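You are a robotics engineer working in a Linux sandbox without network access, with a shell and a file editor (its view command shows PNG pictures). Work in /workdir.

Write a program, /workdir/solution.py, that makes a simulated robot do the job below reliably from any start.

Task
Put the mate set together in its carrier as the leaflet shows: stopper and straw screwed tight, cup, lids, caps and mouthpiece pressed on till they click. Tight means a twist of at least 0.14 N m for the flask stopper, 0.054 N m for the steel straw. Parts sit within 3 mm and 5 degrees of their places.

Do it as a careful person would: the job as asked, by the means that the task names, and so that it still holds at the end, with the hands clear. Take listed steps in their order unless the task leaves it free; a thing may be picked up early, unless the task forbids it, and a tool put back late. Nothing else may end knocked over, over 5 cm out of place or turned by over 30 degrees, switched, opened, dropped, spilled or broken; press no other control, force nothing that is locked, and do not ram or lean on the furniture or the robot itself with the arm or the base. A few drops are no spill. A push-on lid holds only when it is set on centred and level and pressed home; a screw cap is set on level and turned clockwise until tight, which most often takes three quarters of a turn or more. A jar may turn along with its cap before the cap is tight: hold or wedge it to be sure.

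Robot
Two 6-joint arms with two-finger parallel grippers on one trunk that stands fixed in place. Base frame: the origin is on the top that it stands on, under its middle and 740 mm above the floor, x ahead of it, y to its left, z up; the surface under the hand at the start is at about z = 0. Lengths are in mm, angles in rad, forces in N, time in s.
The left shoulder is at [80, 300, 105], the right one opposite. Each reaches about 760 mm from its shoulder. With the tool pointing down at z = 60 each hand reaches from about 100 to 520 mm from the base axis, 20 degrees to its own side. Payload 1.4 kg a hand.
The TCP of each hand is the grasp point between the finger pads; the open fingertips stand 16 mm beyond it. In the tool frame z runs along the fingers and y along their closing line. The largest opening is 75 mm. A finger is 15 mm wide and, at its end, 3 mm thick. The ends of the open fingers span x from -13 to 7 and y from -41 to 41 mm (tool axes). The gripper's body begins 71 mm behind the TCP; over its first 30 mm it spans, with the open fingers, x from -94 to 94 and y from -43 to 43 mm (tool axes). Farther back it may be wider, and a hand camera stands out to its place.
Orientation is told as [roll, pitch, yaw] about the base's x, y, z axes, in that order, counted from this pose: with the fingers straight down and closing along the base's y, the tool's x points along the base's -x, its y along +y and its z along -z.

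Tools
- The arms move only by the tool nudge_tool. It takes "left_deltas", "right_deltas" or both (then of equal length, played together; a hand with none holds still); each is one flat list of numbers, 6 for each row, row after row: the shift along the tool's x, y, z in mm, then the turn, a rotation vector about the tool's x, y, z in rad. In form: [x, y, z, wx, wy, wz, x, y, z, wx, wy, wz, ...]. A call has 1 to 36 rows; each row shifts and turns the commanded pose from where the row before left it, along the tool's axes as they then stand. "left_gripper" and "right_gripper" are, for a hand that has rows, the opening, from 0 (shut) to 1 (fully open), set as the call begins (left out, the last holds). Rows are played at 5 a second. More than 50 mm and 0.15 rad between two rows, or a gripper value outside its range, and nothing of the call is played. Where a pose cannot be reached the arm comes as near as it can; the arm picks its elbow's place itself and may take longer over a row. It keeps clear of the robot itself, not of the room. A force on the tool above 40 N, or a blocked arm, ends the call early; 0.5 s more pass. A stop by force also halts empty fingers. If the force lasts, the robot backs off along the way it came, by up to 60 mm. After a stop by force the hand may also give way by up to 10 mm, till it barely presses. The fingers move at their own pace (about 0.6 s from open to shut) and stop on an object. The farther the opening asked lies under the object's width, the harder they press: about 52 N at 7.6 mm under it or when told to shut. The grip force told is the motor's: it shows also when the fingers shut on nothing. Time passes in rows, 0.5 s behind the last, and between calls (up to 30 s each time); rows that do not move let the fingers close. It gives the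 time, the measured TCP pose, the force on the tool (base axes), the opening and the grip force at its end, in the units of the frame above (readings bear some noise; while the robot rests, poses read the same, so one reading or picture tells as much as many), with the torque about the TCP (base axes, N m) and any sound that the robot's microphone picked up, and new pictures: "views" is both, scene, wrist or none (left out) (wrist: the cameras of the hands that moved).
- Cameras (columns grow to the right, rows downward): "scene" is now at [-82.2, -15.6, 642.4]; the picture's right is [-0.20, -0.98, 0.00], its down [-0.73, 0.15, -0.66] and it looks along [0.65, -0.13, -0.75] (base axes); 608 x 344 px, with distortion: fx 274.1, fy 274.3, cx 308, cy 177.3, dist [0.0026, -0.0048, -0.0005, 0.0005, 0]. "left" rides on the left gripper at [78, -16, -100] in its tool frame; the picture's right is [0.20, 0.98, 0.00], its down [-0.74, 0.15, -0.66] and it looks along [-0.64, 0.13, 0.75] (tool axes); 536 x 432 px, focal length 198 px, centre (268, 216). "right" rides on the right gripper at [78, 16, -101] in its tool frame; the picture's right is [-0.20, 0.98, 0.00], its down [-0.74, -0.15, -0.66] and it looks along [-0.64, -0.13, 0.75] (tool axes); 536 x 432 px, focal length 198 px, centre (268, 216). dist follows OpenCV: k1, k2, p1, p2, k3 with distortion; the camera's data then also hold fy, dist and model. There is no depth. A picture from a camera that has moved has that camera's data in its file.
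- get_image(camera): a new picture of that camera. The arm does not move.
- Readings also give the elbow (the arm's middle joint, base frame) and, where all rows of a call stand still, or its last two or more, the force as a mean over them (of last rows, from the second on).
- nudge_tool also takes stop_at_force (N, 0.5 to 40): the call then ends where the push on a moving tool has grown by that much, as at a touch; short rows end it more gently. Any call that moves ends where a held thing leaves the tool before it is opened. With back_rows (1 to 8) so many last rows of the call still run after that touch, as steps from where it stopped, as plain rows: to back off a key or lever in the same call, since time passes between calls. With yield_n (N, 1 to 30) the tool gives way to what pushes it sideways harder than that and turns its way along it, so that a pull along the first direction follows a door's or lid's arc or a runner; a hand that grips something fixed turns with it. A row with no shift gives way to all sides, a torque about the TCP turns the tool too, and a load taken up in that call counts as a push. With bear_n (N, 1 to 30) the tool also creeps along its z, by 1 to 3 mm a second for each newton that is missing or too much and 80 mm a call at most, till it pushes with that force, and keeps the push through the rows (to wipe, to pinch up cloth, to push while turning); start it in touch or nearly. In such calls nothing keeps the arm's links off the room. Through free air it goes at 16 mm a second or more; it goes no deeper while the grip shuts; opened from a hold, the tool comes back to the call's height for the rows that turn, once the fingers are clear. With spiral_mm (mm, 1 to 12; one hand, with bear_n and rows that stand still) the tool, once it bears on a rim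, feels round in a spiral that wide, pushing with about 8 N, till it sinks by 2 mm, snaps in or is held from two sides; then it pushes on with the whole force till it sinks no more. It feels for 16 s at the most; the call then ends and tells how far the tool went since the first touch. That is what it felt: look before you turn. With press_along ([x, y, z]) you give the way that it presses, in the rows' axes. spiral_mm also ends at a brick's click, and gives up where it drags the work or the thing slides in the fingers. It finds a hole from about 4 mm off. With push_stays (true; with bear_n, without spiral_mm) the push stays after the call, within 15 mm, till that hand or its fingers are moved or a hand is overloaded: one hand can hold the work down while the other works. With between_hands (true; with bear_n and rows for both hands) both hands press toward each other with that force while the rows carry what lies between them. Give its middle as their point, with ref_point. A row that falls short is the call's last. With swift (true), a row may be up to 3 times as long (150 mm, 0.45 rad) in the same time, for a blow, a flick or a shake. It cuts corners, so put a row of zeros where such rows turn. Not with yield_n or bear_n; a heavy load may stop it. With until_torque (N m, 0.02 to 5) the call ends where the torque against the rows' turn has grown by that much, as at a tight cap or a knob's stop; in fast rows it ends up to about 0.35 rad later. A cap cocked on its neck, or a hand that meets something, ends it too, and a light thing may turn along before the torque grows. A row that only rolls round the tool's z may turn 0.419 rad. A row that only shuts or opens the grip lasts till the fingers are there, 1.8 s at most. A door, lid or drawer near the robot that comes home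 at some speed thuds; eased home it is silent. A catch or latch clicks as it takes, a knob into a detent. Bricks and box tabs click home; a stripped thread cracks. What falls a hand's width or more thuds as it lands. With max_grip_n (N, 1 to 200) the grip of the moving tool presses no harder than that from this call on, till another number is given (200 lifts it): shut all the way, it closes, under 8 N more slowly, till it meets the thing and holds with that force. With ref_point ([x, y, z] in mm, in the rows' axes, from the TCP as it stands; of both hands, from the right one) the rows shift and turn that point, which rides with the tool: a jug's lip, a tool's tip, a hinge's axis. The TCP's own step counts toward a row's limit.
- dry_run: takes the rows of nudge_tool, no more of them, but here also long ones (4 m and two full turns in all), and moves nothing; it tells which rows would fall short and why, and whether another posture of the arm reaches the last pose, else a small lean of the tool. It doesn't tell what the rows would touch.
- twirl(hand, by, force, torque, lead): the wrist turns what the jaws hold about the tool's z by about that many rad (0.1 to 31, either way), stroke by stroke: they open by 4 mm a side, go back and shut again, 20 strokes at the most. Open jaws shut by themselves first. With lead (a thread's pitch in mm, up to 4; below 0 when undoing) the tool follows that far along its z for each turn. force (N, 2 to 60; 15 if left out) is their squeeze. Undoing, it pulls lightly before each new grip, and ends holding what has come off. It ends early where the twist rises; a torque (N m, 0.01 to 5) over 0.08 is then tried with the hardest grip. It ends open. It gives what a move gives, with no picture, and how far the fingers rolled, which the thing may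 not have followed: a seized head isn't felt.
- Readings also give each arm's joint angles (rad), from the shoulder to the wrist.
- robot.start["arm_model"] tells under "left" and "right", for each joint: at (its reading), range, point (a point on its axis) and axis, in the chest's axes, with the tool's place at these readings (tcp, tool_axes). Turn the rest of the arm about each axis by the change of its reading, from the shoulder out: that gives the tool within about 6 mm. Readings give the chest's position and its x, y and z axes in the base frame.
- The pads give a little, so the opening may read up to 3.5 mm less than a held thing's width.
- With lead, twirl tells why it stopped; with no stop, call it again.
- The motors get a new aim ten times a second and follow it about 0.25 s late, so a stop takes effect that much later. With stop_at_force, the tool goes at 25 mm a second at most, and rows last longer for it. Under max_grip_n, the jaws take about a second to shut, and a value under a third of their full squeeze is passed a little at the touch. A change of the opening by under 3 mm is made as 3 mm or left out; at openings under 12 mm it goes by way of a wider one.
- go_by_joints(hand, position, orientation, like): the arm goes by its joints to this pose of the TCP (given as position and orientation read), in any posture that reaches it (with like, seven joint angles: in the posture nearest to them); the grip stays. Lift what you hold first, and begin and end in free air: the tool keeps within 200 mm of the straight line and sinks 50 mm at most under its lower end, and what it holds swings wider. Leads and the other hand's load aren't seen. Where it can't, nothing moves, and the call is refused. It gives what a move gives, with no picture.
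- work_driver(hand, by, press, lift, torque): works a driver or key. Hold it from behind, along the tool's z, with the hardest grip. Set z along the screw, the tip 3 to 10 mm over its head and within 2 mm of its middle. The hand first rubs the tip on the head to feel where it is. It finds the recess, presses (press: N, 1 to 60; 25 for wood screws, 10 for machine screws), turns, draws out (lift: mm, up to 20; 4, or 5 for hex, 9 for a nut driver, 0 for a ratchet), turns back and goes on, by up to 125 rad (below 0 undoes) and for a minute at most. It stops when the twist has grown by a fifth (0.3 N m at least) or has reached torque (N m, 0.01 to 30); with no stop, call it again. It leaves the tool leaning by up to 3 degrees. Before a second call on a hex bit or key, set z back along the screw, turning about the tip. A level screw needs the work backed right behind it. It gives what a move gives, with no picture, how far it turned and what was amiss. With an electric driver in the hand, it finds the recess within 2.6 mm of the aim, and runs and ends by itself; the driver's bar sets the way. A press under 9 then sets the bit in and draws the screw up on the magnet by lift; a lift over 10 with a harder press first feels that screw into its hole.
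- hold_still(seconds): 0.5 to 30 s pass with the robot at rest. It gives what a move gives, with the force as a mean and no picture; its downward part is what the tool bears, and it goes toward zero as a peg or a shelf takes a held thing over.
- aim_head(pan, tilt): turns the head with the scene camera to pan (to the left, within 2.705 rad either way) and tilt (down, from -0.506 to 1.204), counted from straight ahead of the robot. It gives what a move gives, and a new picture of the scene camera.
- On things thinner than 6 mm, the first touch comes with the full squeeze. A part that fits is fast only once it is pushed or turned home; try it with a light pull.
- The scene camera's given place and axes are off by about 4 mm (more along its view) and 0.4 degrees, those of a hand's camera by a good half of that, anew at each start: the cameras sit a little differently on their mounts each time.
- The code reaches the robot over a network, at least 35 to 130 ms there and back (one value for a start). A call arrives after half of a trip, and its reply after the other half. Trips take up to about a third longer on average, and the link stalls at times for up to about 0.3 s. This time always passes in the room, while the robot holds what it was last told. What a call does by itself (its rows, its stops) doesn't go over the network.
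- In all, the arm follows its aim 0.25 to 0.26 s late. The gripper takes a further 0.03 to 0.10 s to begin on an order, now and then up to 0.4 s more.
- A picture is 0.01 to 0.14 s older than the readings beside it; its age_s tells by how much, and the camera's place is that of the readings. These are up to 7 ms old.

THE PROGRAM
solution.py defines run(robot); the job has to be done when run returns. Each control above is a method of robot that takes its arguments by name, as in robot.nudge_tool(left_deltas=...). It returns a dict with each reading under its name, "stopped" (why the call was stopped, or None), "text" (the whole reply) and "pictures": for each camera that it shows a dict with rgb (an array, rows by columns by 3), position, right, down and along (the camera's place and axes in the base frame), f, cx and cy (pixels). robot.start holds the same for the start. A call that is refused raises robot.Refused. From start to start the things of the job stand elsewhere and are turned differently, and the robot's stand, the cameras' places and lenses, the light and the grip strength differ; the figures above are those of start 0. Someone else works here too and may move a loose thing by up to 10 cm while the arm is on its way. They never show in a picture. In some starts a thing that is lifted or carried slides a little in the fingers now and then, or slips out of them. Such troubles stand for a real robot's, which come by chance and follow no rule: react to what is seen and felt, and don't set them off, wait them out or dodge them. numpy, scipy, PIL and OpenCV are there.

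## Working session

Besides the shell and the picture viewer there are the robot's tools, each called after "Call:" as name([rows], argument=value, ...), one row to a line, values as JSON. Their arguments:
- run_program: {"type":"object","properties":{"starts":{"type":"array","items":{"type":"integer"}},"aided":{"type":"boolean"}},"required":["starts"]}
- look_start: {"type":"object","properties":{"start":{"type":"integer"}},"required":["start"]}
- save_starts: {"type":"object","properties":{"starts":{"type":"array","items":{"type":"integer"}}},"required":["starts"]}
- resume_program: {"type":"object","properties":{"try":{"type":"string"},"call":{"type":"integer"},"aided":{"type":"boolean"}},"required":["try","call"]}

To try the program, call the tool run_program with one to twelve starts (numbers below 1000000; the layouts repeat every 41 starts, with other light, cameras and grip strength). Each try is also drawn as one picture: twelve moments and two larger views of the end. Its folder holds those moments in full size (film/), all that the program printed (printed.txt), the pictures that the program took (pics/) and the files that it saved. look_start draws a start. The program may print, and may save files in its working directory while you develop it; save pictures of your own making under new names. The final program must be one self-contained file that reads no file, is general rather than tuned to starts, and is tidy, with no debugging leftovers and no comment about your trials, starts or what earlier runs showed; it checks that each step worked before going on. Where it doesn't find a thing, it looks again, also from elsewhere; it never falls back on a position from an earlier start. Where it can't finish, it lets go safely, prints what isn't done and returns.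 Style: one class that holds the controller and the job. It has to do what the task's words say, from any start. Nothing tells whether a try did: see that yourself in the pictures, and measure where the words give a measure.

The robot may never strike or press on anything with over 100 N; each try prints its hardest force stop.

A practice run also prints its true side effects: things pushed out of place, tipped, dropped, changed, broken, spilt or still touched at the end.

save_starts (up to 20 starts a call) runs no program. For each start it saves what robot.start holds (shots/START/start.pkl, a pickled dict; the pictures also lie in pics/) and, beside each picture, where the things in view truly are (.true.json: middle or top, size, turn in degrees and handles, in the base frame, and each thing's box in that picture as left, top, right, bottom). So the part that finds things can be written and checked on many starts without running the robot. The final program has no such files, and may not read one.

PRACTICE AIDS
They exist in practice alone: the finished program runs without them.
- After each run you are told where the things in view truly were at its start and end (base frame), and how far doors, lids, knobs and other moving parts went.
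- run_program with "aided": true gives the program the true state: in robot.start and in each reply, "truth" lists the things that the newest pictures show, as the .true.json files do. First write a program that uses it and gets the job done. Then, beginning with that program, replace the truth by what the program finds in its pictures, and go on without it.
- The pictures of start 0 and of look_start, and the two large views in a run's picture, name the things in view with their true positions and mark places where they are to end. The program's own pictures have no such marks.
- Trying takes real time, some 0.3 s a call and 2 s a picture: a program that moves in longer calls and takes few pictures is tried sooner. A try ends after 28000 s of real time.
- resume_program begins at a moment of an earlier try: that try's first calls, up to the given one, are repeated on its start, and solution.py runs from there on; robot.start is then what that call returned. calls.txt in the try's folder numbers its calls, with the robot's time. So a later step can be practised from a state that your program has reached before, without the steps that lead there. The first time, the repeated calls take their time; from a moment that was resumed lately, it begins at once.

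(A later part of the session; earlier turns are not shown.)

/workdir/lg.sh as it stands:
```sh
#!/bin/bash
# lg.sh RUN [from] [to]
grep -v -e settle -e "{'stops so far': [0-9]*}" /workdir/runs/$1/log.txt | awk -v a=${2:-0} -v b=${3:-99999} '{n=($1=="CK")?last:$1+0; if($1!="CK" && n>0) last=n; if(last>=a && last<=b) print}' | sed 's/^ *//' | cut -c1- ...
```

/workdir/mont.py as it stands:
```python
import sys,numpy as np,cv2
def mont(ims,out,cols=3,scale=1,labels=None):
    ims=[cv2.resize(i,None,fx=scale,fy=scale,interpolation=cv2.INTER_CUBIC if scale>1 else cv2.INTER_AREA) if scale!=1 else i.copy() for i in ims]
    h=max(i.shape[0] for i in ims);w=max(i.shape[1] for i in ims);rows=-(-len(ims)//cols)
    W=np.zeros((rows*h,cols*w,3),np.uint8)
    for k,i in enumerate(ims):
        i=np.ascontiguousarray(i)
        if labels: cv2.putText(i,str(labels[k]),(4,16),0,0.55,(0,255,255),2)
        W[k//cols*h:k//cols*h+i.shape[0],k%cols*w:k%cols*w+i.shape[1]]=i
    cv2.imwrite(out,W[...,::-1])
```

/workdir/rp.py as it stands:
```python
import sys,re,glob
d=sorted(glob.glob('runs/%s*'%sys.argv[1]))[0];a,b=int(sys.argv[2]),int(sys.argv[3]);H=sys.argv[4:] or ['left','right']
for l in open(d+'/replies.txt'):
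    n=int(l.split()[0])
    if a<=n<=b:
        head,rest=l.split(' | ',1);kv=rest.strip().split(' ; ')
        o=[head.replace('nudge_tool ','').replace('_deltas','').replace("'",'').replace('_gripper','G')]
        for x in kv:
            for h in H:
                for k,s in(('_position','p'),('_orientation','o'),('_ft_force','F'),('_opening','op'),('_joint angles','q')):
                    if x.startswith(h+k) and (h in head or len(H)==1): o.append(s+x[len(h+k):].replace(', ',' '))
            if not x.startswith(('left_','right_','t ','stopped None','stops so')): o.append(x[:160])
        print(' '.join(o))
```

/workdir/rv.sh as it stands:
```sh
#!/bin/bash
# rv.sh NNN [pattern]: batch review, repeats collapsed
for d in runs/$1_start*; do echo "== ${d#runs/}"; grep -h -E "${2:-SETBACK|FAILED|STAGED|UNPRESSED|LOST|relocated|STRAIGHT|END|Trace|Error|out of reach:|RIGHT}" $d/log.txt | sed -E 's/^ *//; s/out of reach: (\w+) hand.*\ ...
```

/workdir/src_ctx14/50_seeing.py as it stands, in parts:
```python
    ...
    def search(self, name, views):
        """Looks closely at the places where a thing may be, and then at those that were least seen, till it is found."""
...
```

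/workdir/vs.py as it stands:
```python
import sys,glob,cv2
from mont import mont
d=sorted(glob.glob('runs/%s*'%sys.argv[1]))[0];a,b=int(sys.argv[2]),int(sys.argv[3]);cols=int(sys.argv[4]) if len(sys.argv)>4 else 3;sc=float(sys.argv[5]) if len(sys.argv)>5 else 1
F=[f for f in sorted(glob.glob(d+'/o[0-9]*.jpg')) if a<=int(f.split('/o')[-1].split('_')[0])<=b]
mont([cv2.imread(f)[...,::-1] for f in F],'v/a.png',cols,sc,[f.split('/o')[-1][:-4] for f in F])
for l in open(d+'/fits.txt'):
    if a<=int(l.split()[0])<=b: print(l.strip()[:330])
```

Call:
run_program(starts=[94,65,50,54,71,78], aided=true)

```text
start 94: the program ran to its end; ended at 2274 s after 1008 calls; force stops 0; side effects: none; picture: runs/035_start94/film.png
truly, at the start (base frame, mm): mate carrier middle [213.0, -226.0, 37.0], turned 75.0 degrees; red flask middle [424.0, 34.0, 93.0], turned 41.0 degrees; yerba tin middle [259.0, 23.0, 50.0], turned 109.0 degrees; sugar tin middle [370.0, -109.0, 39.0], turned 112.0 degrees; wooden mate cup middle [239.0, -468.0, 44.0], turned 70.0 degrees; straw filter middle [398.0, -171.0, 26.0], turned 120.0 degrees; flask stopper middle [447.0, 265.0, 16.0], turned 23.0 degrees; steel flask cup middle [531.0, 173.0, 27.0], turned 179.0 degrees; green pouring lid middle [415.0, 168.0, 21.0], turned 36.0 degrees; green spout cap middle [349.0, 54.0, 9.0], turned 179.0 degrees; yellow pouring lid middle [474.0, -197.0, 21.0], turned 141.0 degrees; yellow spout cap middle [499.0, -394.0, 9.0], turned -64.0 degrees; steel straw middle [388.0, -492.0, 72.0], turned -96.0 degrees; blue mouthpiece middle [383.0, -542.0, 42.0], turned -96.0 degrees; straw holder middle [388.0, -492.0, 20.0], turned -6.0 degrees
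truly, at the end (base frame, mm): mate carrier middle [213.0, -226.0, 37.0], turned 75.0 degrees; red flask middle [182.0, -346.0, 107.0], turned 6.0 degrees; yerba tin middle [202.0, -271.0, 64.0], turned 119.0 degrees; sugar tin middle [220.0, -203.0, 53.0], turned 89.0 degrees; wooden mate cup middle [237.0, -138.0, 58.0], turned 133.0 degrees; straw filter middle [251.0, -85.0, 40.0], turned 73.0 degrees; steel flask cup middle [182.0, -346.0, 198.0], turned 113.0 degrees; green pouring lid middle [202.0, -271.0, 128.0], turned -20.0 degrees; green spout cap middle [202.0, -271.0, 145.0], turned 128.0 degrees; yellow pouring lid middle [220.0, -203.0, 106.0], turned 108.0 degrees; yellow spout cap middle [220.0, -203.0, 123.0], turned -22.0 degrees; steel straw middle [251.0, -85.0, 122.0], turned 15.0 degrees; blue mouthpiece middle [251.0, -85.0, 185.0], turned -11.0 degrees
The mate set is put together.

start 65: the program ran to its end; ended at 2269 s after 988 calls; force stops 0; side effects: none; picture: runs/035_start65/film.png
truly, at the start (base frame, mm): mate carrier middle [261.0, -81.0, 37.0], turned 99.0 degrees; red flask middle [610.0, 137.0, 31.0], turned -112.0 degrees; yerba tin middle [418.0, 61.0, 50.0], turned 92.0 degrees; sugar tin middle [209.0, -522.0, 39.0], turned 43.0 degrees; wooden mate cup middle [418.0, -491.0, 44.0], turned -170.0 degrees; straw filter middle [518.0, -463.0, 26.0], turned -177.0 degrees; flask stopper middle [376.0, 197.0, 16.0], turned 121.0 degrees; steel flask cup middle [464.0, -143.0, 27.0], turned -73.0 degrees; green pouring lid middle [495.0, -44.0, 21.0], turned -16.0 degrees; green spout cap middle [401.0, -61.0, 9.0], turned -173.0 degrees; yellow pouring lid middle [544.0, -578.0, 21.0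], turned 136.0 degrees; yellow spout cap middle [346.0, -312.0, 9.0], turned -80.0 degrees; steel straw middle [468.0, -326.0, 72.0], turned -110.0 degrees; blue mouthpiece middle [451.0, -373.0, 42.0], turned -110.0 degrees; straw holder middle [468.0, -326.0, 20.0], turned -20.0 degrees
truly, at the end (base frame, mm): mate carrier middle [261.0, -81.0, 37.0], turned 99.0 degrees; red flask middle [281.0, -203.0, 107.0], turned 33.0 degrees; yerba tin middle [269.0, -126.0, 64.0], turned 62.0 degrees; sugar tin middle [258.0, -57.0, 53.0], turned 149.0 degrees; wooden mate cup middle [246.0, 9.0, 58.0], turned -72.0 degrees; straw filter middle [238.0, 63.0, 40.0], turned -82.0 degrees; steel flask cup middle [281.0, -203.0, 198.0], turned -34.0 degrees; green pouring lid middle [269.0, -126.0, 128.0], turned -42.0 degrees; green spout cap middle [269.0, -126.0, 145.0], turned -178.0 degrees; yellow pouring lid middle [258.0, -57.0, 106.0], turned -120.0 degrees; yellow spout cap middle [258.0, -57.0, 123.0], turned -39.0 degrees; steel straw middle [238.0, 63.0, 122.0], turned -22.0 degrees; blue mouthpiece middle [238.0, 63.0, 185.0], turned -37.0 degrees
The mate set is put together.

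start 50: the program ran to its end; ended at 1994 s after 869 calls; force stops 0; side effects: none; picture: runs/035_start50/film.png
truly, at the start (base frame, mm): mate carrier middle [279.0, -69.0, 37.0], turned 4.0 degrees; red flask middle [533.0, 65.0, 93.0], turned -115.0 degrees; yerba tin middle [408.0, 236.0, 50.0], turned -62.0 degrees; wooden mate cup middle [636.0, -511.0, 44.0], turned 38.0 degrees; straw filter middle [263.0, -274.0, 26.0], turned -156.0 degrees; flask stopper middle [371.0, -259.0, 16.0], turned -10.0 degrees; steel flask cup middle [311.0, 64.0, 27.0], turned -27.0 degrees; green pouring lid middle [196.0, 320.0, 21.0], turned 100.0 degrees; green spout cap middle [593.0, 181.0, 9.0], turned 29.0 degrees; yellow pouring lid middle [160.0, -226.0, 21.0], turned -145.0 degrees; yellow spout cap middle [393.0, -321.0, 9.0], turned -71.0 degrees; steel straw middle [365.0, -495.0, 72.0], turned -91.0 degrees; blue mouthpiece middle [364.0, -545.0, 42.0], turned -91.0 degrees; leaflet middle [615.0, -228.0, 133.0], turned -90.0 degrees; straw holder middle [365.0, -495.0, 20.0], turned -1.0 degrees
truly, at the end (base frame, mm): mate carrier middle [279.0, -69.0, 37.0], turned 4.0 degrees; red flask middle [155.0, -79.0, 107.0], turned -169.0 degrees; yerba tin middle [232.0, -72.0, 64.0], turned -107.0 degrees; sugar tin middle [303.0, -68.0, 53.0], turned 112.0 degrees; wooden mate cup middle [371.0, -62.0, 58.0], turned 4.0 degrees; steel flask cup middle [155.0, -79.0, 198.0], turned -61.0 degrees; green pouring lid middle [232.0, -72.0, 128.0], turned 48.0 degrees; green spout cap middle [232.0, -72.0, 145.0], turned -81.0 degrees; yellow pouring lid middle [303.0, -68.0, 106.0], turned -91.0 degrees; yellow spout cap middle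 [303.0, -68.0, 123.0], turned -23.0 degrees; steel straw middle [424.0, -59.0, 122.0], turned -14.0 degrees; blue mouthpiece middle [424.0, -59.0, 185.0], turned -20.0 degrees
The mate set is put together.

start 54: the program ran to its end; ended at 1949 s after 847 calls; force stops 0; side effects: none; picture: runs/035_start54/film.png
truly, at the start (base frame, mm): mate carrier middle [262.0, -106.0, 37.0], turned 86.0 degrees; red flask middle [218.0, 199.0, 93.0], turned -132.0 degrees; yerba tin middle [380.0, 206.0, 50.0], turned 5.0 degrees; sugar tin middle [525.0, -360.0, 39.0], turned 41.0 degrees; wooden mate cup middle [493.0, -151.0, 44.0], turned -157.0 degrees; straw filter middle [377.0, -20.0, 26.0], turned 65.0 degrees; flask stopper middle [390.0, 326.0, 16.0], turned -52.0 degrees; steel flask cup middle [507.0, 133.0, 27.0], turned -147.0 degrees; green pouring lid middle [517.0, 392.0, 21.0], turned -162.0 degrees; green spout cap middle [534.0, 225.0, 9.0], turned -25.0 degrees; yellow pouring lid middle [490.0, -6.0, 21.0], turned -110.0 degrees; yellow spout cap middle [405.0, -454.0, 9.0], turned 37.0 degrees; steel straw middle [431.0, -294.0, 72.0], turned -78.0 degrees; blue mouthpiece middle [427.0, -339.0, 42.0], turned -92.0 degrees; straw holder middle [427.0, -289.0, 20.0], turned -2.0 degrees; leaflet middle [670.0, 4.0, 133.0], turned -92.0 degrees
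truly, at the end (base frame, mm): mate carrier middle [262.0, -106.0, 37.0], turned 86.0 degrees; red flask middle [252.0, -230.0, 107.0], turned 147.0 degrees; yerba tin middle [258.0, -151.0, 64.0], turned -22.0 degrees; sugar tin middle [264.0, -83.0, 53.0], turned 84.0 degrees; wooden mate cup middle [269.0, -14.0, 58.0], turned -122.0 degrees; straw filter middle [273.0, 39.0, 40.0], turned 86.0 degrees; steel flask cup middle [252.0, -230.0, 198.0], turned -171.0 degrees; green pouring lid middle [258.0, -151.0, 128.0], turned 109.0 degrees; green spout cap middle [258.0, -151.0, 145.0], turned -82.0 degrees; yellow pouring lid middle [264.0, -83.0, 106.0], turned -136.0 degrees; yellow spout cap middle [264.0, -83.0, 123.0], turned 108.0 degrees; steel straw middle [273.0, 39.0, 122.0], turned 0.0 degrees; blue mouthpiece middle [273.0, 39.0, 185.0], turned -26.0 degrees
The mate set is put together.

start 71: the program ran to its end; ended at 1929 s after 874 calls; force stops 0; side effects: none; picture: runs/035_start71/film.png
truly, at the start (base frame, mm): mate carrier middle [187.0, 80.0, 37.0], turned -86.0 degrees; red flask middle [360.0, 247.0, 93.0], turned -90.0 degrees; yerba tin middle [600.0, 530.0, 50.0], turned -11.0 degrees; sugar tin middle [344.0, 59.0, 39.0], turned -10.0 degrees; wooden mate cup middle [389.0, -327.0, 44.0], turned -101.0 degrees; straw filter middle [269.0, -183.0, 26.0], turned 57.0 degrees; flask stopper middle [434.0, -20.0, 16.0], turned 147.0 degrees; steel flask cup middle [458.0, 338.0, 27.0], turned -2.0 degrees; green pouring lid middle [336.0, 400.0, 21.0], turned 43.0 degrees; green spout cap middle [280.0, 192.0, 9.0], turned 89.0 degrees; yellow pouring lid middle [523.0, -196.0, 21.0], turned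 -70.0 degrees; yellow spout cap middle [360.0, -19.0, 9.0], turned 84.0 degrees; steel straw middle [434.0, -169.0, 72.0], turned -102.0 degrees; blue mouthpiece middle [424.0, -218.0, 42.0], turned -102.0 degrees; straw holder middle [434.0, -169.0, 20.0], turned -12.0 degrees; leaflet middle [625.0, 78.0, 133.0], turned -97.0 degrees
truly, at the end (base frame, mm): mate carrier middle [187.0, 80.0, 37.0], turned -86.0 degrees; red flask middle [177.0, 204.0, 107.0], turned -122.0 degrees; yerba tin middle [185.0, 125.0, 64.0], turned -65.0 degrees; sugar tin middle [188.0, 55.0, 53.0], turned -32.0 degrees; wooden mate cup middle [194.0, -13.0, 58.0], turned -31.0 degrees; straw filter middle [198.0, -66.0, 40.0], turned 92.0 degrees; steel flask cup middle [177.0, 204.0, 198.0], turned -46.0 degrees; green pouring lid middle [185.0, 125.0, 128.0], turned -31.0 degrees; green spout cap middle [185.0, 125.0, 145.0], turned 74.0 degrees; yellow pouring lid middle [188.0, 55.0, 106.0], turned 10.0 degrees; yellow spout cap middle [188.0, 55.0, 123.0], turned 88.0 degrees; steel straw middle [198.0, -66.0, 122.0], turned -30.0 degrees; blue mouthpiece middle [198.0, -66.0, 185.0], turned -55.0 degrees
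The mate set is put together.

start 78: the program ran to its end; ended at 2131 s after 945 calls; force stops 0; side effects: none; picture: runs/035_start78/film.png
truly, at the start (base frame, mm): mate carrier middle [223.0, 94.0, 37.0], turned -72.0 degrees; red flask middle [266.0, 436.0, 93.0], turned 99.0 degrees; yerba tin middle [512.0, 510.0, 50.0], turned -178.0 degrees; sugar tin middle [480.0, -428.0, 39.0], turned 135.0 degrees; wooden mate cup middle [256.0, -274.0, 44.0], turned -79.0 degrees; straw filter middle [419.0, 148.0, 26.0], turned 61.0 degrees; flask stopper middle [410.0, 287.0, 16.0], turned 11.0 degrees; steel flask cup middle [509.0, 292.0, 27.0], turned -136.0 degrees; green pouring lid middle [371.0, 526.0, 21.0], turned -104.0 degrees; green spout cap middle [651.0, 387.0, 9.0], turned -171.0 degrees; yellow pouring lid middle [413.0, -243.0, 21.0], turned -132.0 degrees; yellow spout cap middle [523.0, -144.0, 9.0], turned -44.0 degrees; steel straw middle [407.0, -81.0, 72.0], turned -85.0 degrees; blue mouthpiece middle [412.0, -131.0, 42.0], turned -85.0 degrees; straw holder middle [407.0, -81.0, 20.0], turned 5.0 degrees; leaflet middle [674.0, 23.0, 133.0], turned -91.0 degrees
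truly, at the end (base frame, mm): mate carrier middle [223.0, 94.0, 37.0], turned -72.0 degrees; red flask middle [184.0, 212.0, 107.0], turned 27.0 degrees; yerba tin middle [210.0, 138.0, 64.0], turned 118.0 degrees; sugar tin middle [229.0, 71.0, 53.0], turned -144.0 degrees; wooden mate cup middle [251.0, 6.0, 58.0], turned 17.0 degrees; straw filter middle [267.0, -45.0, 40.0], turned 106.0 degrees; steel flask cup middle [184.0, 212.0, 198.0], turned -170.0 degrees; green pouring lid middle [210.0, 138.0, 128.0], turned 176.0 degrees; green spout cap middle [210.0, 138.0, 145.0], turned 128.0 degrees; yellow pouring lid middle [229.0, 71.0, 106.0], turned -65.0 degrees; yellow spout cap middle [229.0, 71.0, 123.0], turned -1.0 degrees; steel straw middle [267.0, -45.0, 122.0], turned -58.0 degrees; blue mouthpiece middle [267.0, -45.0, 185.0], turned -59.0 degrees
The mate set is put together.
```

```bash
cd /workdir && ./rv.sh 035 && ./rv.sh 035 "(stopper|straw|mouthpiece|steel cup) DONE|straight " && ls runs/035_start94 | grep -v -E "^(s[0-9]|o[0-9]|ck_)" && cat runs/035_start94/printed.txt | head
```

```text
== 035_start50
866 STRAIGHT? straw yaw -14 z 58 tilt 0 xy [424.0, -59.0]
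END  | left [] | 
== 035_start54
845 STRAIGHT? straw yaw 0 z 58 tilt 0 xy [273.0, 39.0]
END  | left [] | 
== 035_start65
77 relocated flask by 34 flask yaw -112 z -13 tilt 92 xy [610.0, 137.0] [565.89 168.22]
77 SETBACK yerba tin : a thing was moved | flask:54
137 relocated flask by 32 flask yaw -112 z -13 tilt 92 xy [610.0, 137.0] [558.69 137.02]
137 relocated flask by 31 flask yaw -112 z -13 tilt 92 xy [610.0, 137.0] [543.48 163.79]
137 SETBACK flask : no way to bring the flask to its place | flask:21
140 SETBACK flask : no way to bring the flask to its place | flask:24
154 relocated flask by 156 flask yaw -112 z -13 tilt 92 xy [610.0, 137.0] [690.87 108.57]
192 relocated flask by 0 flask yaw -90 z -12 tilt 90 xy [427.0, 265.0] [517.24 270.96]
230 relocated flask by 0 flask yaw 157 z -11 tilt 90 xy [425.0, 98.0] [390.08  17.58]
408 relocated green cap by 37 green cap yaw -173 z 0 tilt 0 xy [401.0, -61.0] [421.28 -25.91]
409 relocated green lid by 38 green lid yaw -16 z 0 tilt 0 xy [495.0, -44.0] [506.96  -2.86]
411 relocated yellow lid by 75 yellow lid yaw 136 z 0 tilt 0 xy [544.0, -578.0] [ 603.42 -520.01]
411 SETBACK straw : a thing was moved | green lid:42 green cap:37 yellow lid:84 leaflet:6
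420 relocated yellow lid by 76 yellow lid yaw 136 z 0 tilt 0 xy [544.0, -578.0] [ 548.88 -571.51]
== 035_start71
536 SETBACK stopper : the fingers missed the stopper | 
872 STRAIGHT? straw yaw -30 z 58 tilt 0 xy [198.0, -66.0]
END  | left [] | 
== 035_start78
98 LOST yerba tin yerba tin yaw 179 z 0 tilt 0 xy [507.0, 506.0]
98 SETBACK yerba tin : the yerba tin slipped out of the fingers | yerba tin:9
99 relocated yerba tin by 0 yerba tin yaw 179 z 0 tilt 0 xy [507.0, 506.0] [516.19 510.92]
111 relocated yerba tin by 0 yerba tin yaw 179 z 0 tilt 0 xy [507.0, 506.0] [508.  504.5]
943 STRAIGHT? straw yaw -58 z 58 tilt 0 xy [267.0, -45.0]
END  | left [] | 
== 035_start94
62 STAGED yellow cap
1005 STRAIGHT? straw yaw 15 z 58 tilt 0 xy [251.0, -85.0]
END  | left [] | 
== 035_start50
416 straw DONE off [ 0.1 -0.5 -0.5] lean 0.3 true [0. 0.] dz -0.2 tilt 0
576 stopper DONE off [ 0.1 -0.1  0.7] lean 0.4 true [0. 0.] dz -0.2 tilt 0
724 steel cup DONE off [-0.2 -0.   0.5] lean 0.3 true [0. 0.] dz 0.0 tilt 0
767 mouthpiece DONE off [-0.   0.3  0.1] lean 1.1 true [0. 0.] dz 0.2 tilt 2
869 straight [-0.5 -0.6] straw yaw -14 z 58 tilt 0 xy [424.0, -59.0]
== 035_start54
373 straw DONE off [-0.   0.7 -0.3] lean 0.4 true [0. 1.] dz -0.2 tilt 0
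559 stopper DONE off [ 0.2 -0.1  0.2] lean 0.7 true [0. 0.] dz -0.2 tilt 0
714 steel cup DONE off [-0.  -0.2  0.2] lean 0.1 true [0. 0.] dz 0.0 tilt 0
759 mouthpiece DONE off [-0.1 -0.1 -0.1] lean 0.1 true [0. 0.] dz 0.2 tilt 0
847 straight [ 0.3 -0.1] straw yaw 0 z 58 tilt 0 xy [273.0, 39.0]
== 035_start65
587 straw DONE off [-0.1  0.4 -0.5] lean 0.6 true [0. 0.] dz -0.2 tilt 0
724 stopper DONE off [0.4 0.  0.2] lean 0.9 true [0. 0.] dz -0.2 tilt 0
853 steel cup DONE off [-0.1 -0.1  0.1] lean 0.0 true [0. 0.] dz 0.0 tilt 0
900 mouthpiece DONE off [-0.1 -0.4 -0.1] lean 0.3 true [0. 0.] dz 0.2 tilt 0
988 straight [-0.2 -0.2] straw yaw -22 z 58 tilt 0 xy [238.0, 63.0]
== 035_start71
379 straw DONE off [ 0.1 -0.1 -0.4] lean 0.1 true [0. 0.] dz -0.2 tilt 0
608 stopper DONE off [-0.4 -0.2  0.6] lean 0.5 true [0. 0.] dz -0.2 tilt 0
742 steel cup DONE off [-0.1 -0.   0.1] lean 0.1 true [0. 0.] dz 0.0 tilt 0
788 mouthpiece DONE off [ 0.2  0.1 -0. ] lean 0.3 true [0. 0.] dz 0.2 tilt 0
874 straight [ 0.7 -0.1] straw yaw -30 z 58 tilt 0 xy [198.0, -66.0]
== 035_start78
423 straw DONE off [-0.1  0.  -0.3] lean 0.4 true [0. 0.] dz -0.2 tilt 0
625 stopper DONE off [-0.1 -0.2  0.3] lean 0.1 true [0. 0.] dz -0.2 tilt 0
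773 steel cup DONE off [-0.2 -0.   0. ] lean 0.1 true [0. 0.] dz 0.0 tilt 0
818 mouthpiece DONE off [ 0.  -0.1  0. ] lean 0.1 true [0. 0.] dz 0.2 tilt 0
945 straight [0.9 0.3] straw yaw -58 z 58 tilt 0 xy [267.0, -45.0]
== 035_start94
442 straw DONE off [-0.2 -0.  -0.4] lean 0.3 true [0. 0.] dz -0.2 tilt 0
744 stopper DONE off [0.  0.1 0.2] lean 1.0 true [0. 0.] dz -0.2 tilt 0
875 steel cup DONE off [-0.2 -0.3  0.2] lean 0.3 true [0. 0.] dz 0.0 tilt 0
912 mouthpiece DONE off [-0.1 -0.1  0. ] lean 0.5 true [-1.  0.] dz 0.2 tilt 1
1008 straight [ 0.8 -0.2] straw yaw 15 z 58 tilt 0 xy [251.0, -85.0]
calls.txt
cands.txt
film
film.png
fits.txt
log.txt
pics
printed.txt
replies.txt
sag.txt
solution.py
The mate set is put together.
```

View /workdir/runs/035_start65/film.png

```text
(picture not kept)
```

```bash
cd /workdir && ./lg.sh 035_start71 430 560 | head -50; echo; head -5 runs/035_start71/calls.txt | cut -c1-250; ls runs/035_start71/pics | wc -l; ls runs/035_start71/pics | head -5; du -sh runs; df -h . | tail -1
```

```text
450 stroke 0.8 push 3 F[-0.  2.  2.] T[-0.01  0.03 -0.06] op 36.7 g 32 z 223.4 lean 0.2/0
455 stroke 0.8 push 3 F[-0. -2.  0.] T[-0.08 -0.11  0.01] op 36.7 g 32 z 222.9 lean 0.2/0
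461 stroke 0.8 push 3 F[-1. -1.  1.] T[-0.12 -0.06  0.04] op 36.7 g 31 z 222.3 lean 0.2/0
466 stroke 0.8 push 3 F[-1. -1.  2.] T[-0.11  0.05  0.06] op 36.7 g 32 z 221.4 lean 0.2/0
471 stroke 0.8 push 3 F[-1. -4.  1.] T[ 0.03 -0.04  0.02] op 36.7 g 33 z 220.8 lean 0.2/0
477 stroke 0.8 push 3 F[-1. -1.  1.] T[-0.07 -0.14  0.05] op 36.5 g 33 z 220.6 lean 0.2/0
482 stroke 0.8 push 3 F[-1. -1.  2.] T[ 0.05 -0.04  0.09] op 36.5 g 32 z 219.6 lean 0.2/0
487 stroke 0.8 push 3 F[-0. -1.  2.] T[-0.01 -0.07  0.09] op 36.5 g 32 z 219.8 lean 0.2/0
493 stroke 0.8 push 3 F[-1. -2.  2.] T[ 0.05 -0.02  0.02] op 36.5 g 32 z 218.6 lean 0.2/0
498 stroke 0.8 push 3 F[ 0. -2.  1.] T[ 0.04 -0.02  0.06] op 36.5 g 32 z 217.7 lean 0.2/0
503 stroke 0.8 push 3 F[-1. -2.  1.] T[-0.03 -0.02  0.05] op 36.5 g 32 z 216.7 lean 0.2/0
509 stroke 0.8 push 3 F[-1. -2.  1.] T[0.07 0.04 0.07] op 36.5 g 32 z 215.8 lean 0.2/0
514 stroke 0.8 push 3 F[-1. -2.  1.] T[ 0.02 -0.04  0.06] op 36.5 g 32 z 216.5 lean 0.2/0
519 stroke 0.8 push 3 F[-1. -0.  1.] T[-0.06 -0.09  0.02] op 36.5 g 31 z 215.1 lean 0.2/0
525 stroke 0.8 push 3 F[-1. -0.  1.] T[-0.11 -0.04  0.04] op 36.5 g 32 z 214.6 lean 0.2/0
530 stroke 0.8 push 3 F[-1. -2.  2.] T[ 0.02 -0.03  0.07] op 36.7 g 33 z 214.2 lean 0.2/0
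536 SETBACK stopper : the fingers missed the stopper |  | missed set()
CK recover call 539 1258s wait 1137 cpu 87 t 1262 rss 329
539 ASSEMBLE stopper

1 3.0 s nudge_tool
2 5.6 s nudge_tool
3 11.2 s nudge_tool
4 16.8 s nudge_tool
5 18.1 s aim_head
518
000_left.json
000_left.png
000_right.json
000_right.png
000_scene.json
8.8G	runs
/dev/vda        252G   11G   71G  13% /
```

```bash
cd /workdir && ./lg.sh 035_start65 380 470 | head -30; echo; awk '$1>=403 && $1<=412' runs/035_start65/fits.txt | cut -c1-330; echo; ./lg.sh 035_start78 85 125 | head -20
```

```text
380 mate cup lowered F[-2. -1.  2.] T[ 0.06 -0.02 -0.01] op 56.5 g 34 off [-0.4  0.9  0.6] lean 0.3 true [-1. -1.] dz 0.0 tilt 1
381 mate cup delivered off [-0.3  0.4  0.1] lean 0.4 true [-1. -1.] dz 0.0 tilt 1
385 mate cup DONE off [-0.7 -0.5 -0.2] lean 0.6 true [-1. -1.] dz 0.0 tilt 0
CK mate cup call 385 808s wait 669 cpu 98 t 900 rss 329
385 ASSEMBLE straw
386 plan right merit 12.5 [ 467.05 -321.27   93.02   -0.05    0.4 ] [237.71  61.59 143.09   1.52   0.4 ] filter 0.1s
402 picked F[-1. -0. -1.] T[-0.02 -0.05 -0.01] op 13.9 g 32 straw yaw -110 z 43 tilt 1 xy [468.0, -326.0] pinch [-0.4  0.1 73.6]
408 relocated green cap by 37 green cap yaw -173 z 0 tilt 0 xy [401.0, -61.0] [421.28 -25.91]
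409 relocated green lid by 38 green lid yaw -16 z 0 tilt 0 xy [495.0, -44.0] [506.96  -2.86]
411 relocated yellow lid by 75 yellow lid yaw 136 z 0 tilt 0 xy [544.0, -578.0] [ 603.42 -520.01]
411 SETBACK straw : a thing was moved | green lid:42 green cap:37 yellow lid:84 leaflet:6 | missed {'carrier'}
420 relocated yellow lid by 76 yellow lid yaw 136 z 0 tilt 0 xy [544.0, -578.0] [ 548.88 -571.51]
420 FAILED set_down a thing was moved
434 straw lined up 2 cams off [-424.  -156.5  -24.1] lean 0.6 true [ 231. -388.] dz -24.2 tilt 0
439 straw lowered F[-1. -0.  2.] T[-0.02 -0.07 -0.03] op 13.9 g 30 off [-424.3 -156.4  -37.4] lean 1.0 true [ 231. -388.] dz -36.2 tilt 1
450 straw lined up 2 cams off [-423.9 -156.3  -24.4] lean 0.6 true [ 231. -388.] dz -24.2 tilt 1
456 straw lowered F[-1.  0.  1.] T[ 0.    0.01 -0.03] op 13.9 g 32 off [-424.4 -155.7  -51.4] lean 0.7 true [ 230. -389.] dz -50.2 tilt 1
457 straw delivered off [-423.6 -156.1  -50.5] lean 0.6 true [ 230. -389.] dz -50.2 tilt 1
CK recover call 462 966s wait 819 cpu 108 t 1081 rss 329
462 ASSEMBLE straw
464 relocated green cap by 34 green cap yaw -173 z 0 tilt 0 xy [401.0, -61.0] [401.96 -57.66]
465 relocated green lid by 39 green lid yaw -16 z 0 tilt 0 xy [495.0, -44.0] [495.05 -39.81]
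465 plan right merit 12.5 [ 466.25 -321.     92.99   -0.05    0.4 ] [238.05  61.63 143.1    1.52   0.4 ] filter 0.1s

406 right carrier:48/0.88/2.7 leaflet:9/0.61/0.5! mate cup:102/0.66/2.2 filter:27/0.78/0.3 stopper:92/0.95/1.5
406 left leaflet:84/0.43/2.3! carrier:176/0.14/0.5! flask:89/0.33/1.5! mate cup:85/0.31/1.4! yerba tin:124/0.24/1.6! sugar tin:83/0.37/1.4! filter:33/0.38/3.7! holder:69/0.24/0.5! steel cup:69/0.39/1.6! stopper:93/0.12/0.7! green lid:106/0.22/1.3! yellow lid:78/0.06/0.1! green cap:40/0.16/1.0! mouthpiece:27/0.47/2.8!
408 right green cap:23/0.00/0.1!
408 left green cap:40/1.00/1.0
409 right green lid:21/0.01/0.1!
409 left green lid:105/0.72/0.7
411 right 
411 left yellow lid:99/0.54/0.3

97 !! stopped in row 5 (left hand): the held thing left the tool; the commanded pose is now the measured one
98 LOST yerba tin yerba tin yaw 179 z 0 tilt 0 xy [507.0, 506.0]
98 SETBACK yerba tin : the yerba tin slipped out of the fingers | yerba tin:9 | missed set()
99 relocated yerba tin by 0 yerba tin yaw 179 z 0 tilt 0 xy [507.0, 506.0] [516.19 510.92]
CK recover call 101 254s wait 182 cpu 39 t 264 rss 328
101 ASSEMBLE yerba tin
105 SEARCH yerba tin yerba tin yaw 179 z 0 tilt 0 xy [507.0, 506.0]
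111 relocated yerba tin by 0 yerba tin yaw 179 z 0 tilt 0 xy [507.0, 506.0] [508.  504.5]
111 identify yerba tin 3 views [(146, 0, 0), (30, 180, 1), (-107, 90, 62)]  yerba tin yaw 179 z 0 tilt 0 xy [507.0, 506.0]
111 found yerba tin 
111 plan left merit 13.6 [504.1  502.72  87.13   0.43   0.4 ] [205.15 139.74 101.25  -0.63   0.4 ] carrier 0.1s
```

```bash
cd /workdir && python rp.py 035_start71 530 539 left | cut -c1-220; awk '$1>=520 && $1<=545' runs/035_start71/fits.txt | cut -c1-250; ./lg.sh 035_start71 539 610 | head -20; python rp.py 035_start65 403 409 left | cut -c1-220; python vs.py 035_start65 406 409 3 1
```

```text
530 {until_torque: 0.30800000000000005, left: 13} p [176.4 210.5 216.6] o [0.009 -0.703 -1.081] F [-1.2 -2.3 1.5] op 36.7 q [0.3 -0.771 0.0 1.99 1.374 1.105 -0.644]
531 {left: 2} p [176.6 210.2 216.8] o [0.009 -0.7 -1.088] F [-0.6 -1.0 -0.3] op 36.7 q [0.305 -0.766 0.0 1.986 1.375 1.108 -0.646]
532 {leftG: 0.712, left: 2} p [176.7 210.4 216.8] o [0.011 -0.7 -1.089] F [-0.6 -0.9 -1.3] op 53.7 q [0.304 -0.766 0.0 1.986 1.377 1.107 -0.649]
533 {left: 10} p [169.6 202.6 216.7] o [0.004 -0.709 -0.295] F [0.9 1.7 -1.2] op 53.7 q [1.108 -0.763 0.0 1.988 1.386 2.066 0.677]
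534 {max_grip_n: 35, leftG: 0.0, left: 6} p [170.0 203.8 216.4] o [0.007 -0.708 -0.29] F [-1.0 0.5 0.0] op 42.9 q [1.107 -0.763 0.0 1.988 1.391 2.07 0.682]
535 {rightG: 1.0, right: 2} p [170.0 203.9 216.4] o [0.007 -0.708 -0.29] F [-0.9 0.1 -0.5] op 42.9 q [1.107 -0.763 0.0 1.988 1.391 2.07 0.682]
536 {right: 6} p [170.0 203.9 216.5] o [0.007 -0.708 -0.29] F [-0.9 -0.3 0.5] op 42.9 q [1.107 -0.763 0.0 1.988 1.391 2.07 0.682]
537 {leftG: 0.7853333333333333, left: 2} p [169.9 203.9 216.4] o [0.007 -0.708 -0.29] F [0.2 0.3 -1.1] op 58.9 q [1.108 -0.763 0.0 1.988 1.391 2.07 0.682]
538 {left: 6} p [171.1 197.1 268.4] o [-0.026 -0.789 -0.267] F [0.6 1.2 -1.2] op 58.9 q [1.21 -0.679 0.0 1.756 1.508 2.162 0.757]
539 {right: 7} p [171.2 197.1 268.5] o [-0.028 -0.789 -0.267] F [1.3 1.1 -0.7] op 58.9 q [1.21 -0.679 0.0 1.756 1.508 2.162 0.757]
523 left leaflet:13/0.91/0.8 carrier:55/0.89/0.7 flask:105/0.70/0.4 yerba tin:122/0.71/0.9 stopper:77/0.75/0.4 mate cup:97/0.75/0.9 sugar tin:100/0.76/0.5 holder:104/0.81/1.2 straw:106/0.83/0.3 steel cup:108/0.67/0.9 green lid:105/0.81/0.5 filter:10/
540 scene leaflet:73/0.81/0.3 carrier:208/0.79/0.6 flask:116/0.80/0.7 yerba tin:140/0.68/0.2 mate cup:114/0.57/0.6 sugar tin:120/0.58/0.3 holder:106/0.78/0.7 straw:108/0.63/1.0 stopper:16/0.98/2.5 green lid:11/0.80/0.0 filter:33/0.66/0.5 yellow lid:5
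544 left leaflet:67/0.94/1.3 carrier:102/0.83/1.2 flask:113/0.85/0.9 yerba tin:138/0.70/0.8 stopper:75/0.94/0.5 mate cup:100/0.87/0.7 sugar tin:99/0.82/0.5 steel cup:111/0.67/0.9 holder:104/0.76/0.4 green lid:105/0.85/0.6 straw:106/0.82/0.4 yellow li
539 ASSEMBLE stopper
564 stroke 0.8 push 3 F[-2. -0.  0.] T[ 0.02 -0.06  0.04] op 36.7 g 34 z 220.0 lean 0.2/0
569 stroke 0.8 push 3 F[-2. -1. -1.] T[ 0.04 -0.18  0.02] op 36.7 g 32 z 219.5 lean 0.2/0
575 stroke 0.8 push 3 F[-1. -2.  1.] T[ 0.13 -0.18  0.04] op 36.7 g 32 z 219.4 lean 0.2/0
580 stroke 0.8 push 3 F[-2. -2.  0.] T[ 0.01 -0.18  0.02] op 37.0 g 32 z 218.9 lean 0.2/0
585 stroke 0.8 push 3 F[-2. -2.  0.] T[ 0.01 -0.11  0.02] op 37.0 g 34 z 218.8 lean 0.2/0
591 stroke 0.8 push 3 F[-2. -2.  0.] T[-0.02 -0.14  0.02] op 37.0 g 33 z 218.6 lean 0.2/0
596 !! stopped in row 7 (left hand): the torque grew by the amount asked; the commanded pose is now the measured one
596 stroke 0.8 push 3 F[ 1.  2. -0.] T[-0.07  0.02 -0.11] op 37.0 g 34 z 220.8 lean 0.2/0
601 !! stopped in row 3 (left hand): the torque grew by the amount asked; the commanded pose is now the measured one
601 stroke 0.8 push 3 F[2. 2. 1.] T[ 0.01  0.03 -0.26] op 37.0 g 32 z 222.9 lean 0.2/0
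608 stopper DONE off [-0.4 -0.2  0.6] lean 0.5 true [0. 0.] dz -0.2 tilt 0
CK stopper call 608 1438s wait 1313 cpu 91 t 1404 rss 329
608 ASSEMBLE yellow lid
609 plan right merit 12.6 [ 519.33 -197.2    26.48   -0.18    0.4 ] [189.55  49.98 111.32   1.22   0.4 ] sugar tin 0.2s
403 {right: 36} p [41.6 796.5 318.3] o [-0.073 -1.187 1.675] F [0.2 -1.0 -1.1] op 73.1 q [-1.616 0.12 0.0 1.363 0.471 1.552 0.023]
404 {right: 6} p [41.6 796.5 318.3] o [-0.073 -1.187 1.675] F [0.3 -1.1 -0.8] op 73.1 q [-1.616 0.12 0.0 1.363 0.471 1.552 0.023]
405 {leftG: 1.0, left: 34} p [120.4 153.0 234.8] o [-0.108 -0.96 -0.853] F [-2.0 -0.2 -0.1] op 73.1 q [1.543 -0.981 0.0 2.101 1.136 2.021 0.417]
406 {views: wrist, right: 1, left: 1} p [120.8 153.1 234.7] o [-0.094 -0.96 -0.871] F [-1.8 0.0 0.3] op 73.1 q [1.543 -0.979 0.0 2.101 1.136 2.021 0.408]
407 aim_head {pan: -0.2900517484779599, tilt: 0.9} p [119.5 152.8 234.3] o [-0.099 -0.955 -0.874] F [-1.8 0.3 -0.1] op 73.1 q [1.538 -0.979 0.0 2.101 1.136 2.005 0.403]
408 aim_head {pan: -0.1422498854996784, tilt: 0.9} p [119.5 152.8 234.3] o [-0.099 -0.955 -0.874] F [-3.2 0.6 -0.4] op 73.1 q [1.536 -0.979 0.0 2.101 1.136 2.005 0.403]
409 aim_head {pan: -0.07949106526910522, tilt: 0.9} p [119.6 152.9 234.3] o [-0.099 -0.955 -0.874] F [-1.7 0.0 -0.3] op 73.1 q [1.536 -0.979 0.0 2.101 1.136 2.005 0.403]
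406 right carrier:48/0.88/2.7 leaflet:9/0.61/0.5! mate cup:102/0.66/2.2 filter:27/0.78/0.3 stopper:92/0.95/1.5
406 left leaflet:84/0.43/2.3! carrier:176/0.14/0.5! flask:89/0.33/1.5! mate cup:85/0.31/1.4! yerba tin:124/0.24/1.6! sugar tin:83/0.37/1.4! filter:33/0.38/3.7! holder:69/0.24/0.5! steel cup:69/0.39/1.6! stopper:93/0.12/0.7! green lid:106/0.22/1.3! yellow lid:78/0.06/0.1! green cap:40/0.16/1.0! mouthpiece:27/0.47/2.8!
408 right green cap:23/0.00/0.1!
408 left green cap:40/1.00/1.0
409 right green lid:21/0.01/0.1!
409 left green lid:105/0.72/0.7
```

View /workdir/v/a.png

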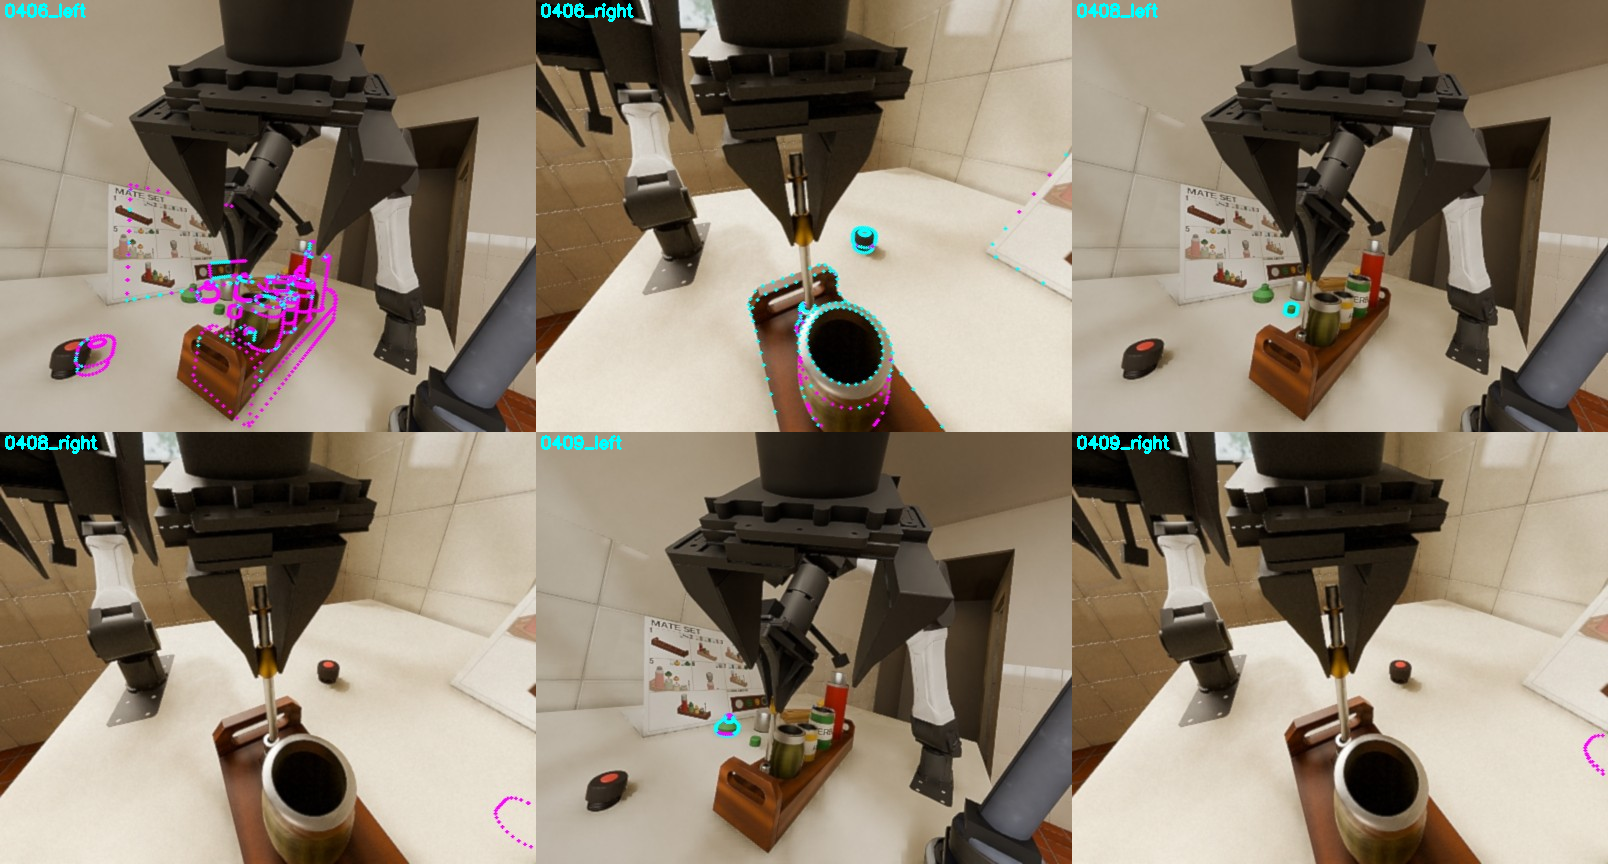

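```bash
cd /workdir && grep " left " runs/035_start65/fits.txt | awk '$1>=330 && $1<=500' | cut -c1-150 | head -24; python - <<'E'
import re
for l in open('runs/035_start65/replies.txt'):
    n=int(l.split()[0])
    if 403<=n<=413 or n in(467,468,469,470):
        m=re.search(r'left_joint angles (\[.*?\])',l);t=re.search(r' t ([0-9.]+)',l);w=re.search(r'left_wrist_torque (\[.*?\])',l)
        print(n,l.split('|')[0][:70],t and t.group(1),m.group(1),w.group(1))
E
cat runs/035_start65/pics/406_left.json 2>/dev/null | head -c 700
```

```text
331 left leaflet:65/0.84/3.2 carrier:224/0.83/1.3 flask:92/0.80/1.1 yerba tin:127/0.86/0.6 sugar tin:122/0.81/0.3 holder:60/0.50/0.6! steel cup:68/0.5
336 left leaflet:61/0.85/1.8 carrier:223/0.84/1.8 flask:96/0.76/0.7 yerba tin:127/0.87/0.8 sugar tin:122/0.80/1.0 holder:60/0.55/0.6 steel cup:57/0.59
343 left leaflet:61/0.81/0.6 carrier:217/0.85/1.6 flask:145/0.80/1.3 yerba tin:73/0.88/0.3 sugar tin:122/0.81/0.2 holder:60/0.45/0.4! steel cup:47/0.6
347 left leaflet:60/0.83/1.0 carrier:223/0.86/1.5 flask:89/0.75/0.1 yerba tin:127/0.84/0.4 sugar tin:122/0.78/0.2 filter:47/0.86/1.0 holder:60/0.49/0.
369 left leaflet:63/0.92/2.3 carrier:141/0.90/2.7 flask:35/0.98/1.1 yerba tin:123/0.85/0.6 sugar tin:79/0.82/0.2 filter:41/0.91/0.7 stopper:93/0.93/0.
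374 left leaflet:59/0.93/1.0 carrier:134/0.90/2.2 flask:36/0.96/1.1 yerba tin:123/0.86/0.5 sugar tin:85/0.81/0.3 filter:41/0.86/0.2 stopper:93/0.92/1.
381 left leaflet:60/0.91/1.3 carrier:132/0.87/1.7 flask:35/0.87/0.8 yerba tin:109/0.81/0.5 sugar tin:62/0.84/0.3 filter:40/0.84/0.4 stopper:93/0.93/1.
385 left leaflet:78/0.90/1.2 carrier:132/0.88/1.8 mate cup:101/0.80/0.9 flask:38/0.96/0.6 yerba tin:123/0.85/0.3 sugar tin:85/0.83/0.2 filter:41/0.85/
406 left leaflet:84/0.43/2.3! carrier:176/0.14/0.5! flask:89/0.33/1.5! mate cup:85/0.31/1.4! yerba tin:124/0.24/1.6! sugar tin:83/0.37/1.4! filter:33/
408 left green cap:40/1.00/1.0
409 left green lid:105/0.72/0.7
411 left yellow lid:99/0.54/0.3
418 left leaflet:33/0.55/1.6! carrier:17/0.55/1.8! flask:61/0.88/1.1 steel cup:27/0.94/2.3 holder:100/0.54/1.1 yellow lid:100/0.05/0.3! yellow cap:22/
420 left yellow lid:71/0.77/0.4
427 left leaflet:39/0.59/1.2 carrier:29/0.76/1.3 steel cup:26/0.76/0.9 flask:71/0.90/1.6 holder:83/0.63/0.6 yellow lid:100/0.79/1.3 yellow cap:37/0.98
432 left leaflet:39/0.59/0.4 carrier:29/0.65/0.2 steel cup:26/0.83/1.1 flask:70/0.89/0.5 holder:82/0.62/0.4 yellow lid:100/0.74/0.3 yellow cap:37/0.97
434 left leaflet:39/0.59/0.5 carrier:29/0.66/0.3 steel cup:27/0.90/1.5 flask:70/0.90/0.6 holder:82/0.63/0.5 yellow lid:100/0.76/0.5 yellow cap:37/0.97
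440 left leaflet:39/0.60/0.4 carrier:28/0.65/0.3 steel cup:26/0.86/1.0 flask:69/0.91/0.5 holder:81/0.62/0.6 yellow lid:100/0.76/0.5 yellow cap:37/0.97
443 left leaflet:67/0.73/1.8 steel cup:42/0.91/2.0 holder:102/0.68/2.7 yellow lid:65/0.70/1.0 yellow cap:30/0.93/2.3 mouthpiece:36/0.76/2.2
445 left leaflet:68/0.69/1.4 steel cup:41/0.88/0.9 holder:102/0.67/2.5 yellow lid:65/0.64/1.1 yellow cap:29/0.94/2.2 mouthpiece:36/0.74/1.7
450 left leaflet:68/0.69/1.1 steel cup:41/0.87/1.5 holder:102/0.69/2.2 yellow lid:65/0.71/1.5 yellow cap:28/0.97/2.3 mouthpiece:36/0.76/1.3
457 left leaflet:68/0.68/0.6 steel cup:40/0.88/1.1 holder:102/0.68/2.0 yellow lid:27/0.66/0.5 yellow cap:28/0.98/1.7 mouthpiece:36/0.76/1.1
461 left leaflet:68/0.68/0.7 steel cup:40/0.85/0.7 holder:102/0.69/1.9 straw:99/0.86/1.0 yellow lid:45/0.80/1.0 yellow cap:28/0.96/1.6 mouthpiece:36/0
486 left leaflet:78/0.73/1.5 carrier:164/0.74/1.6 mate cup:83/0.85/1.8 yerba tin:70/0.81/0.3 stopper:43/1.00/1.2 sugar tin:78/0.76/0.6 steel cup:109/0
403 403 nudge_tool {'right_deltas': 36}  947.6 [-1.616, 0.12, 0.0, 1.363, 0.471, 1.552, 0.023] [0.01, 0.01, 0.05]
404 404 nudge_tool {'right_deltas': 6}  949.4 [-1.616, 0.12, 0.0, 1.363, 0.471, 1.552, 0.023] [-0.01, 0.02, 0.01]
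405 405 nudge_tool {'left_gripper': 1.0, 'left_deltas': 34}  956.9 [1.543, -0.981, 0.0, 2.101, 1.136, 2.021, 0.417] [-0.02, -0.02, 0.08]
406 406 nudge_tool {'views': 'wrist', 'right_deltas': 1, 'left_deltas': 1} 957.7 [1.543, -0.979, 0.0, 2.101, 1.136, 2.021, 0.408] [-0.01, 0.01, 0.02]
407 407 aim_head {'pan': -0.2900517484779599, 'tilt': 0.9}  959.6 [1.538, -0.979, 0.0, 2.101, 1.136, 2.005, 0.403] [-0.01, 0.03, 0.06]
408 408 aim_head {'pan': -0.1422498854996784, 'tilt': 0.9}  961.2 [1.536, -0.979, 0.0, 2.101, 1.136, 2.005, 0.403] [-0.04, 0.01, 0.06]
409 409 aim_head {'pan': -0.07949106526910522, 'tilt': 0.9}  962.5 [1.536, -0.979, 0.0, 2.101, 1.136, 2.005, 0.403] [-0.03, 0.0, 0.08]
410 410 aim_head {'pan': 0.4933805604047205, 'tilt': 0.9}  964.1 [1.536, -0.979, 0.0, 2.101, 1.136, 2.005, 0.401] [-0.02, 0.05, 0.05]
411 411 aim_head {'pan': -0.8058240012102045, 'tilt': 0.9}  966.1 [1.536, -0.979, 0.0, 2.101, 1.136, 2.005, 0.401] [-0.02, 0.02, 0.07]
412 412 nudge_tool {'left_deltas': 5}  967.8 [1.518, -0.852, 0.0, 1.854, 1.248, 1.991, 0.389] [-0.02, -0.02, 0.03]
413 413 nudge_tool {'left_deltas': 33}  975.3 [-1.607, 0.115, 0.0, 1.377, 0.471, 1.548, 0.014] [-0.09, -0.06, -0.05]
467 467 nudge_tool {'left_deltas': 9}  1095.5 [-1.604, 0.119, 0.0, 1.372, 0.461, 1.55, 0.016] [0.01, 0.01, -0.04]
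468 468 nudge_tool {'right_gripper': 0.4053333333333333, 'right_deltas': 5 1097.0 [-1.604, 0.119, 0.0, 1.372, 0.461, 1.55, 0.016] [0.03, 0.0, -0.02]
469 469 nudge_tool {'views': 'wrist', 'right_deltas': 1}  1097.8 [-1.604, 0.119, 0.0, 1.372, 0.461, 1.55, 0.016] [0.05, 0.0, -0.02]
470 470 nudge_tool {'right_deltas': 8}  1100.1 [-1.604, 0.119, 0.0, 1.372, 0.461, 1.55, 0.016] [0.01, -0.02, -0.03]
```

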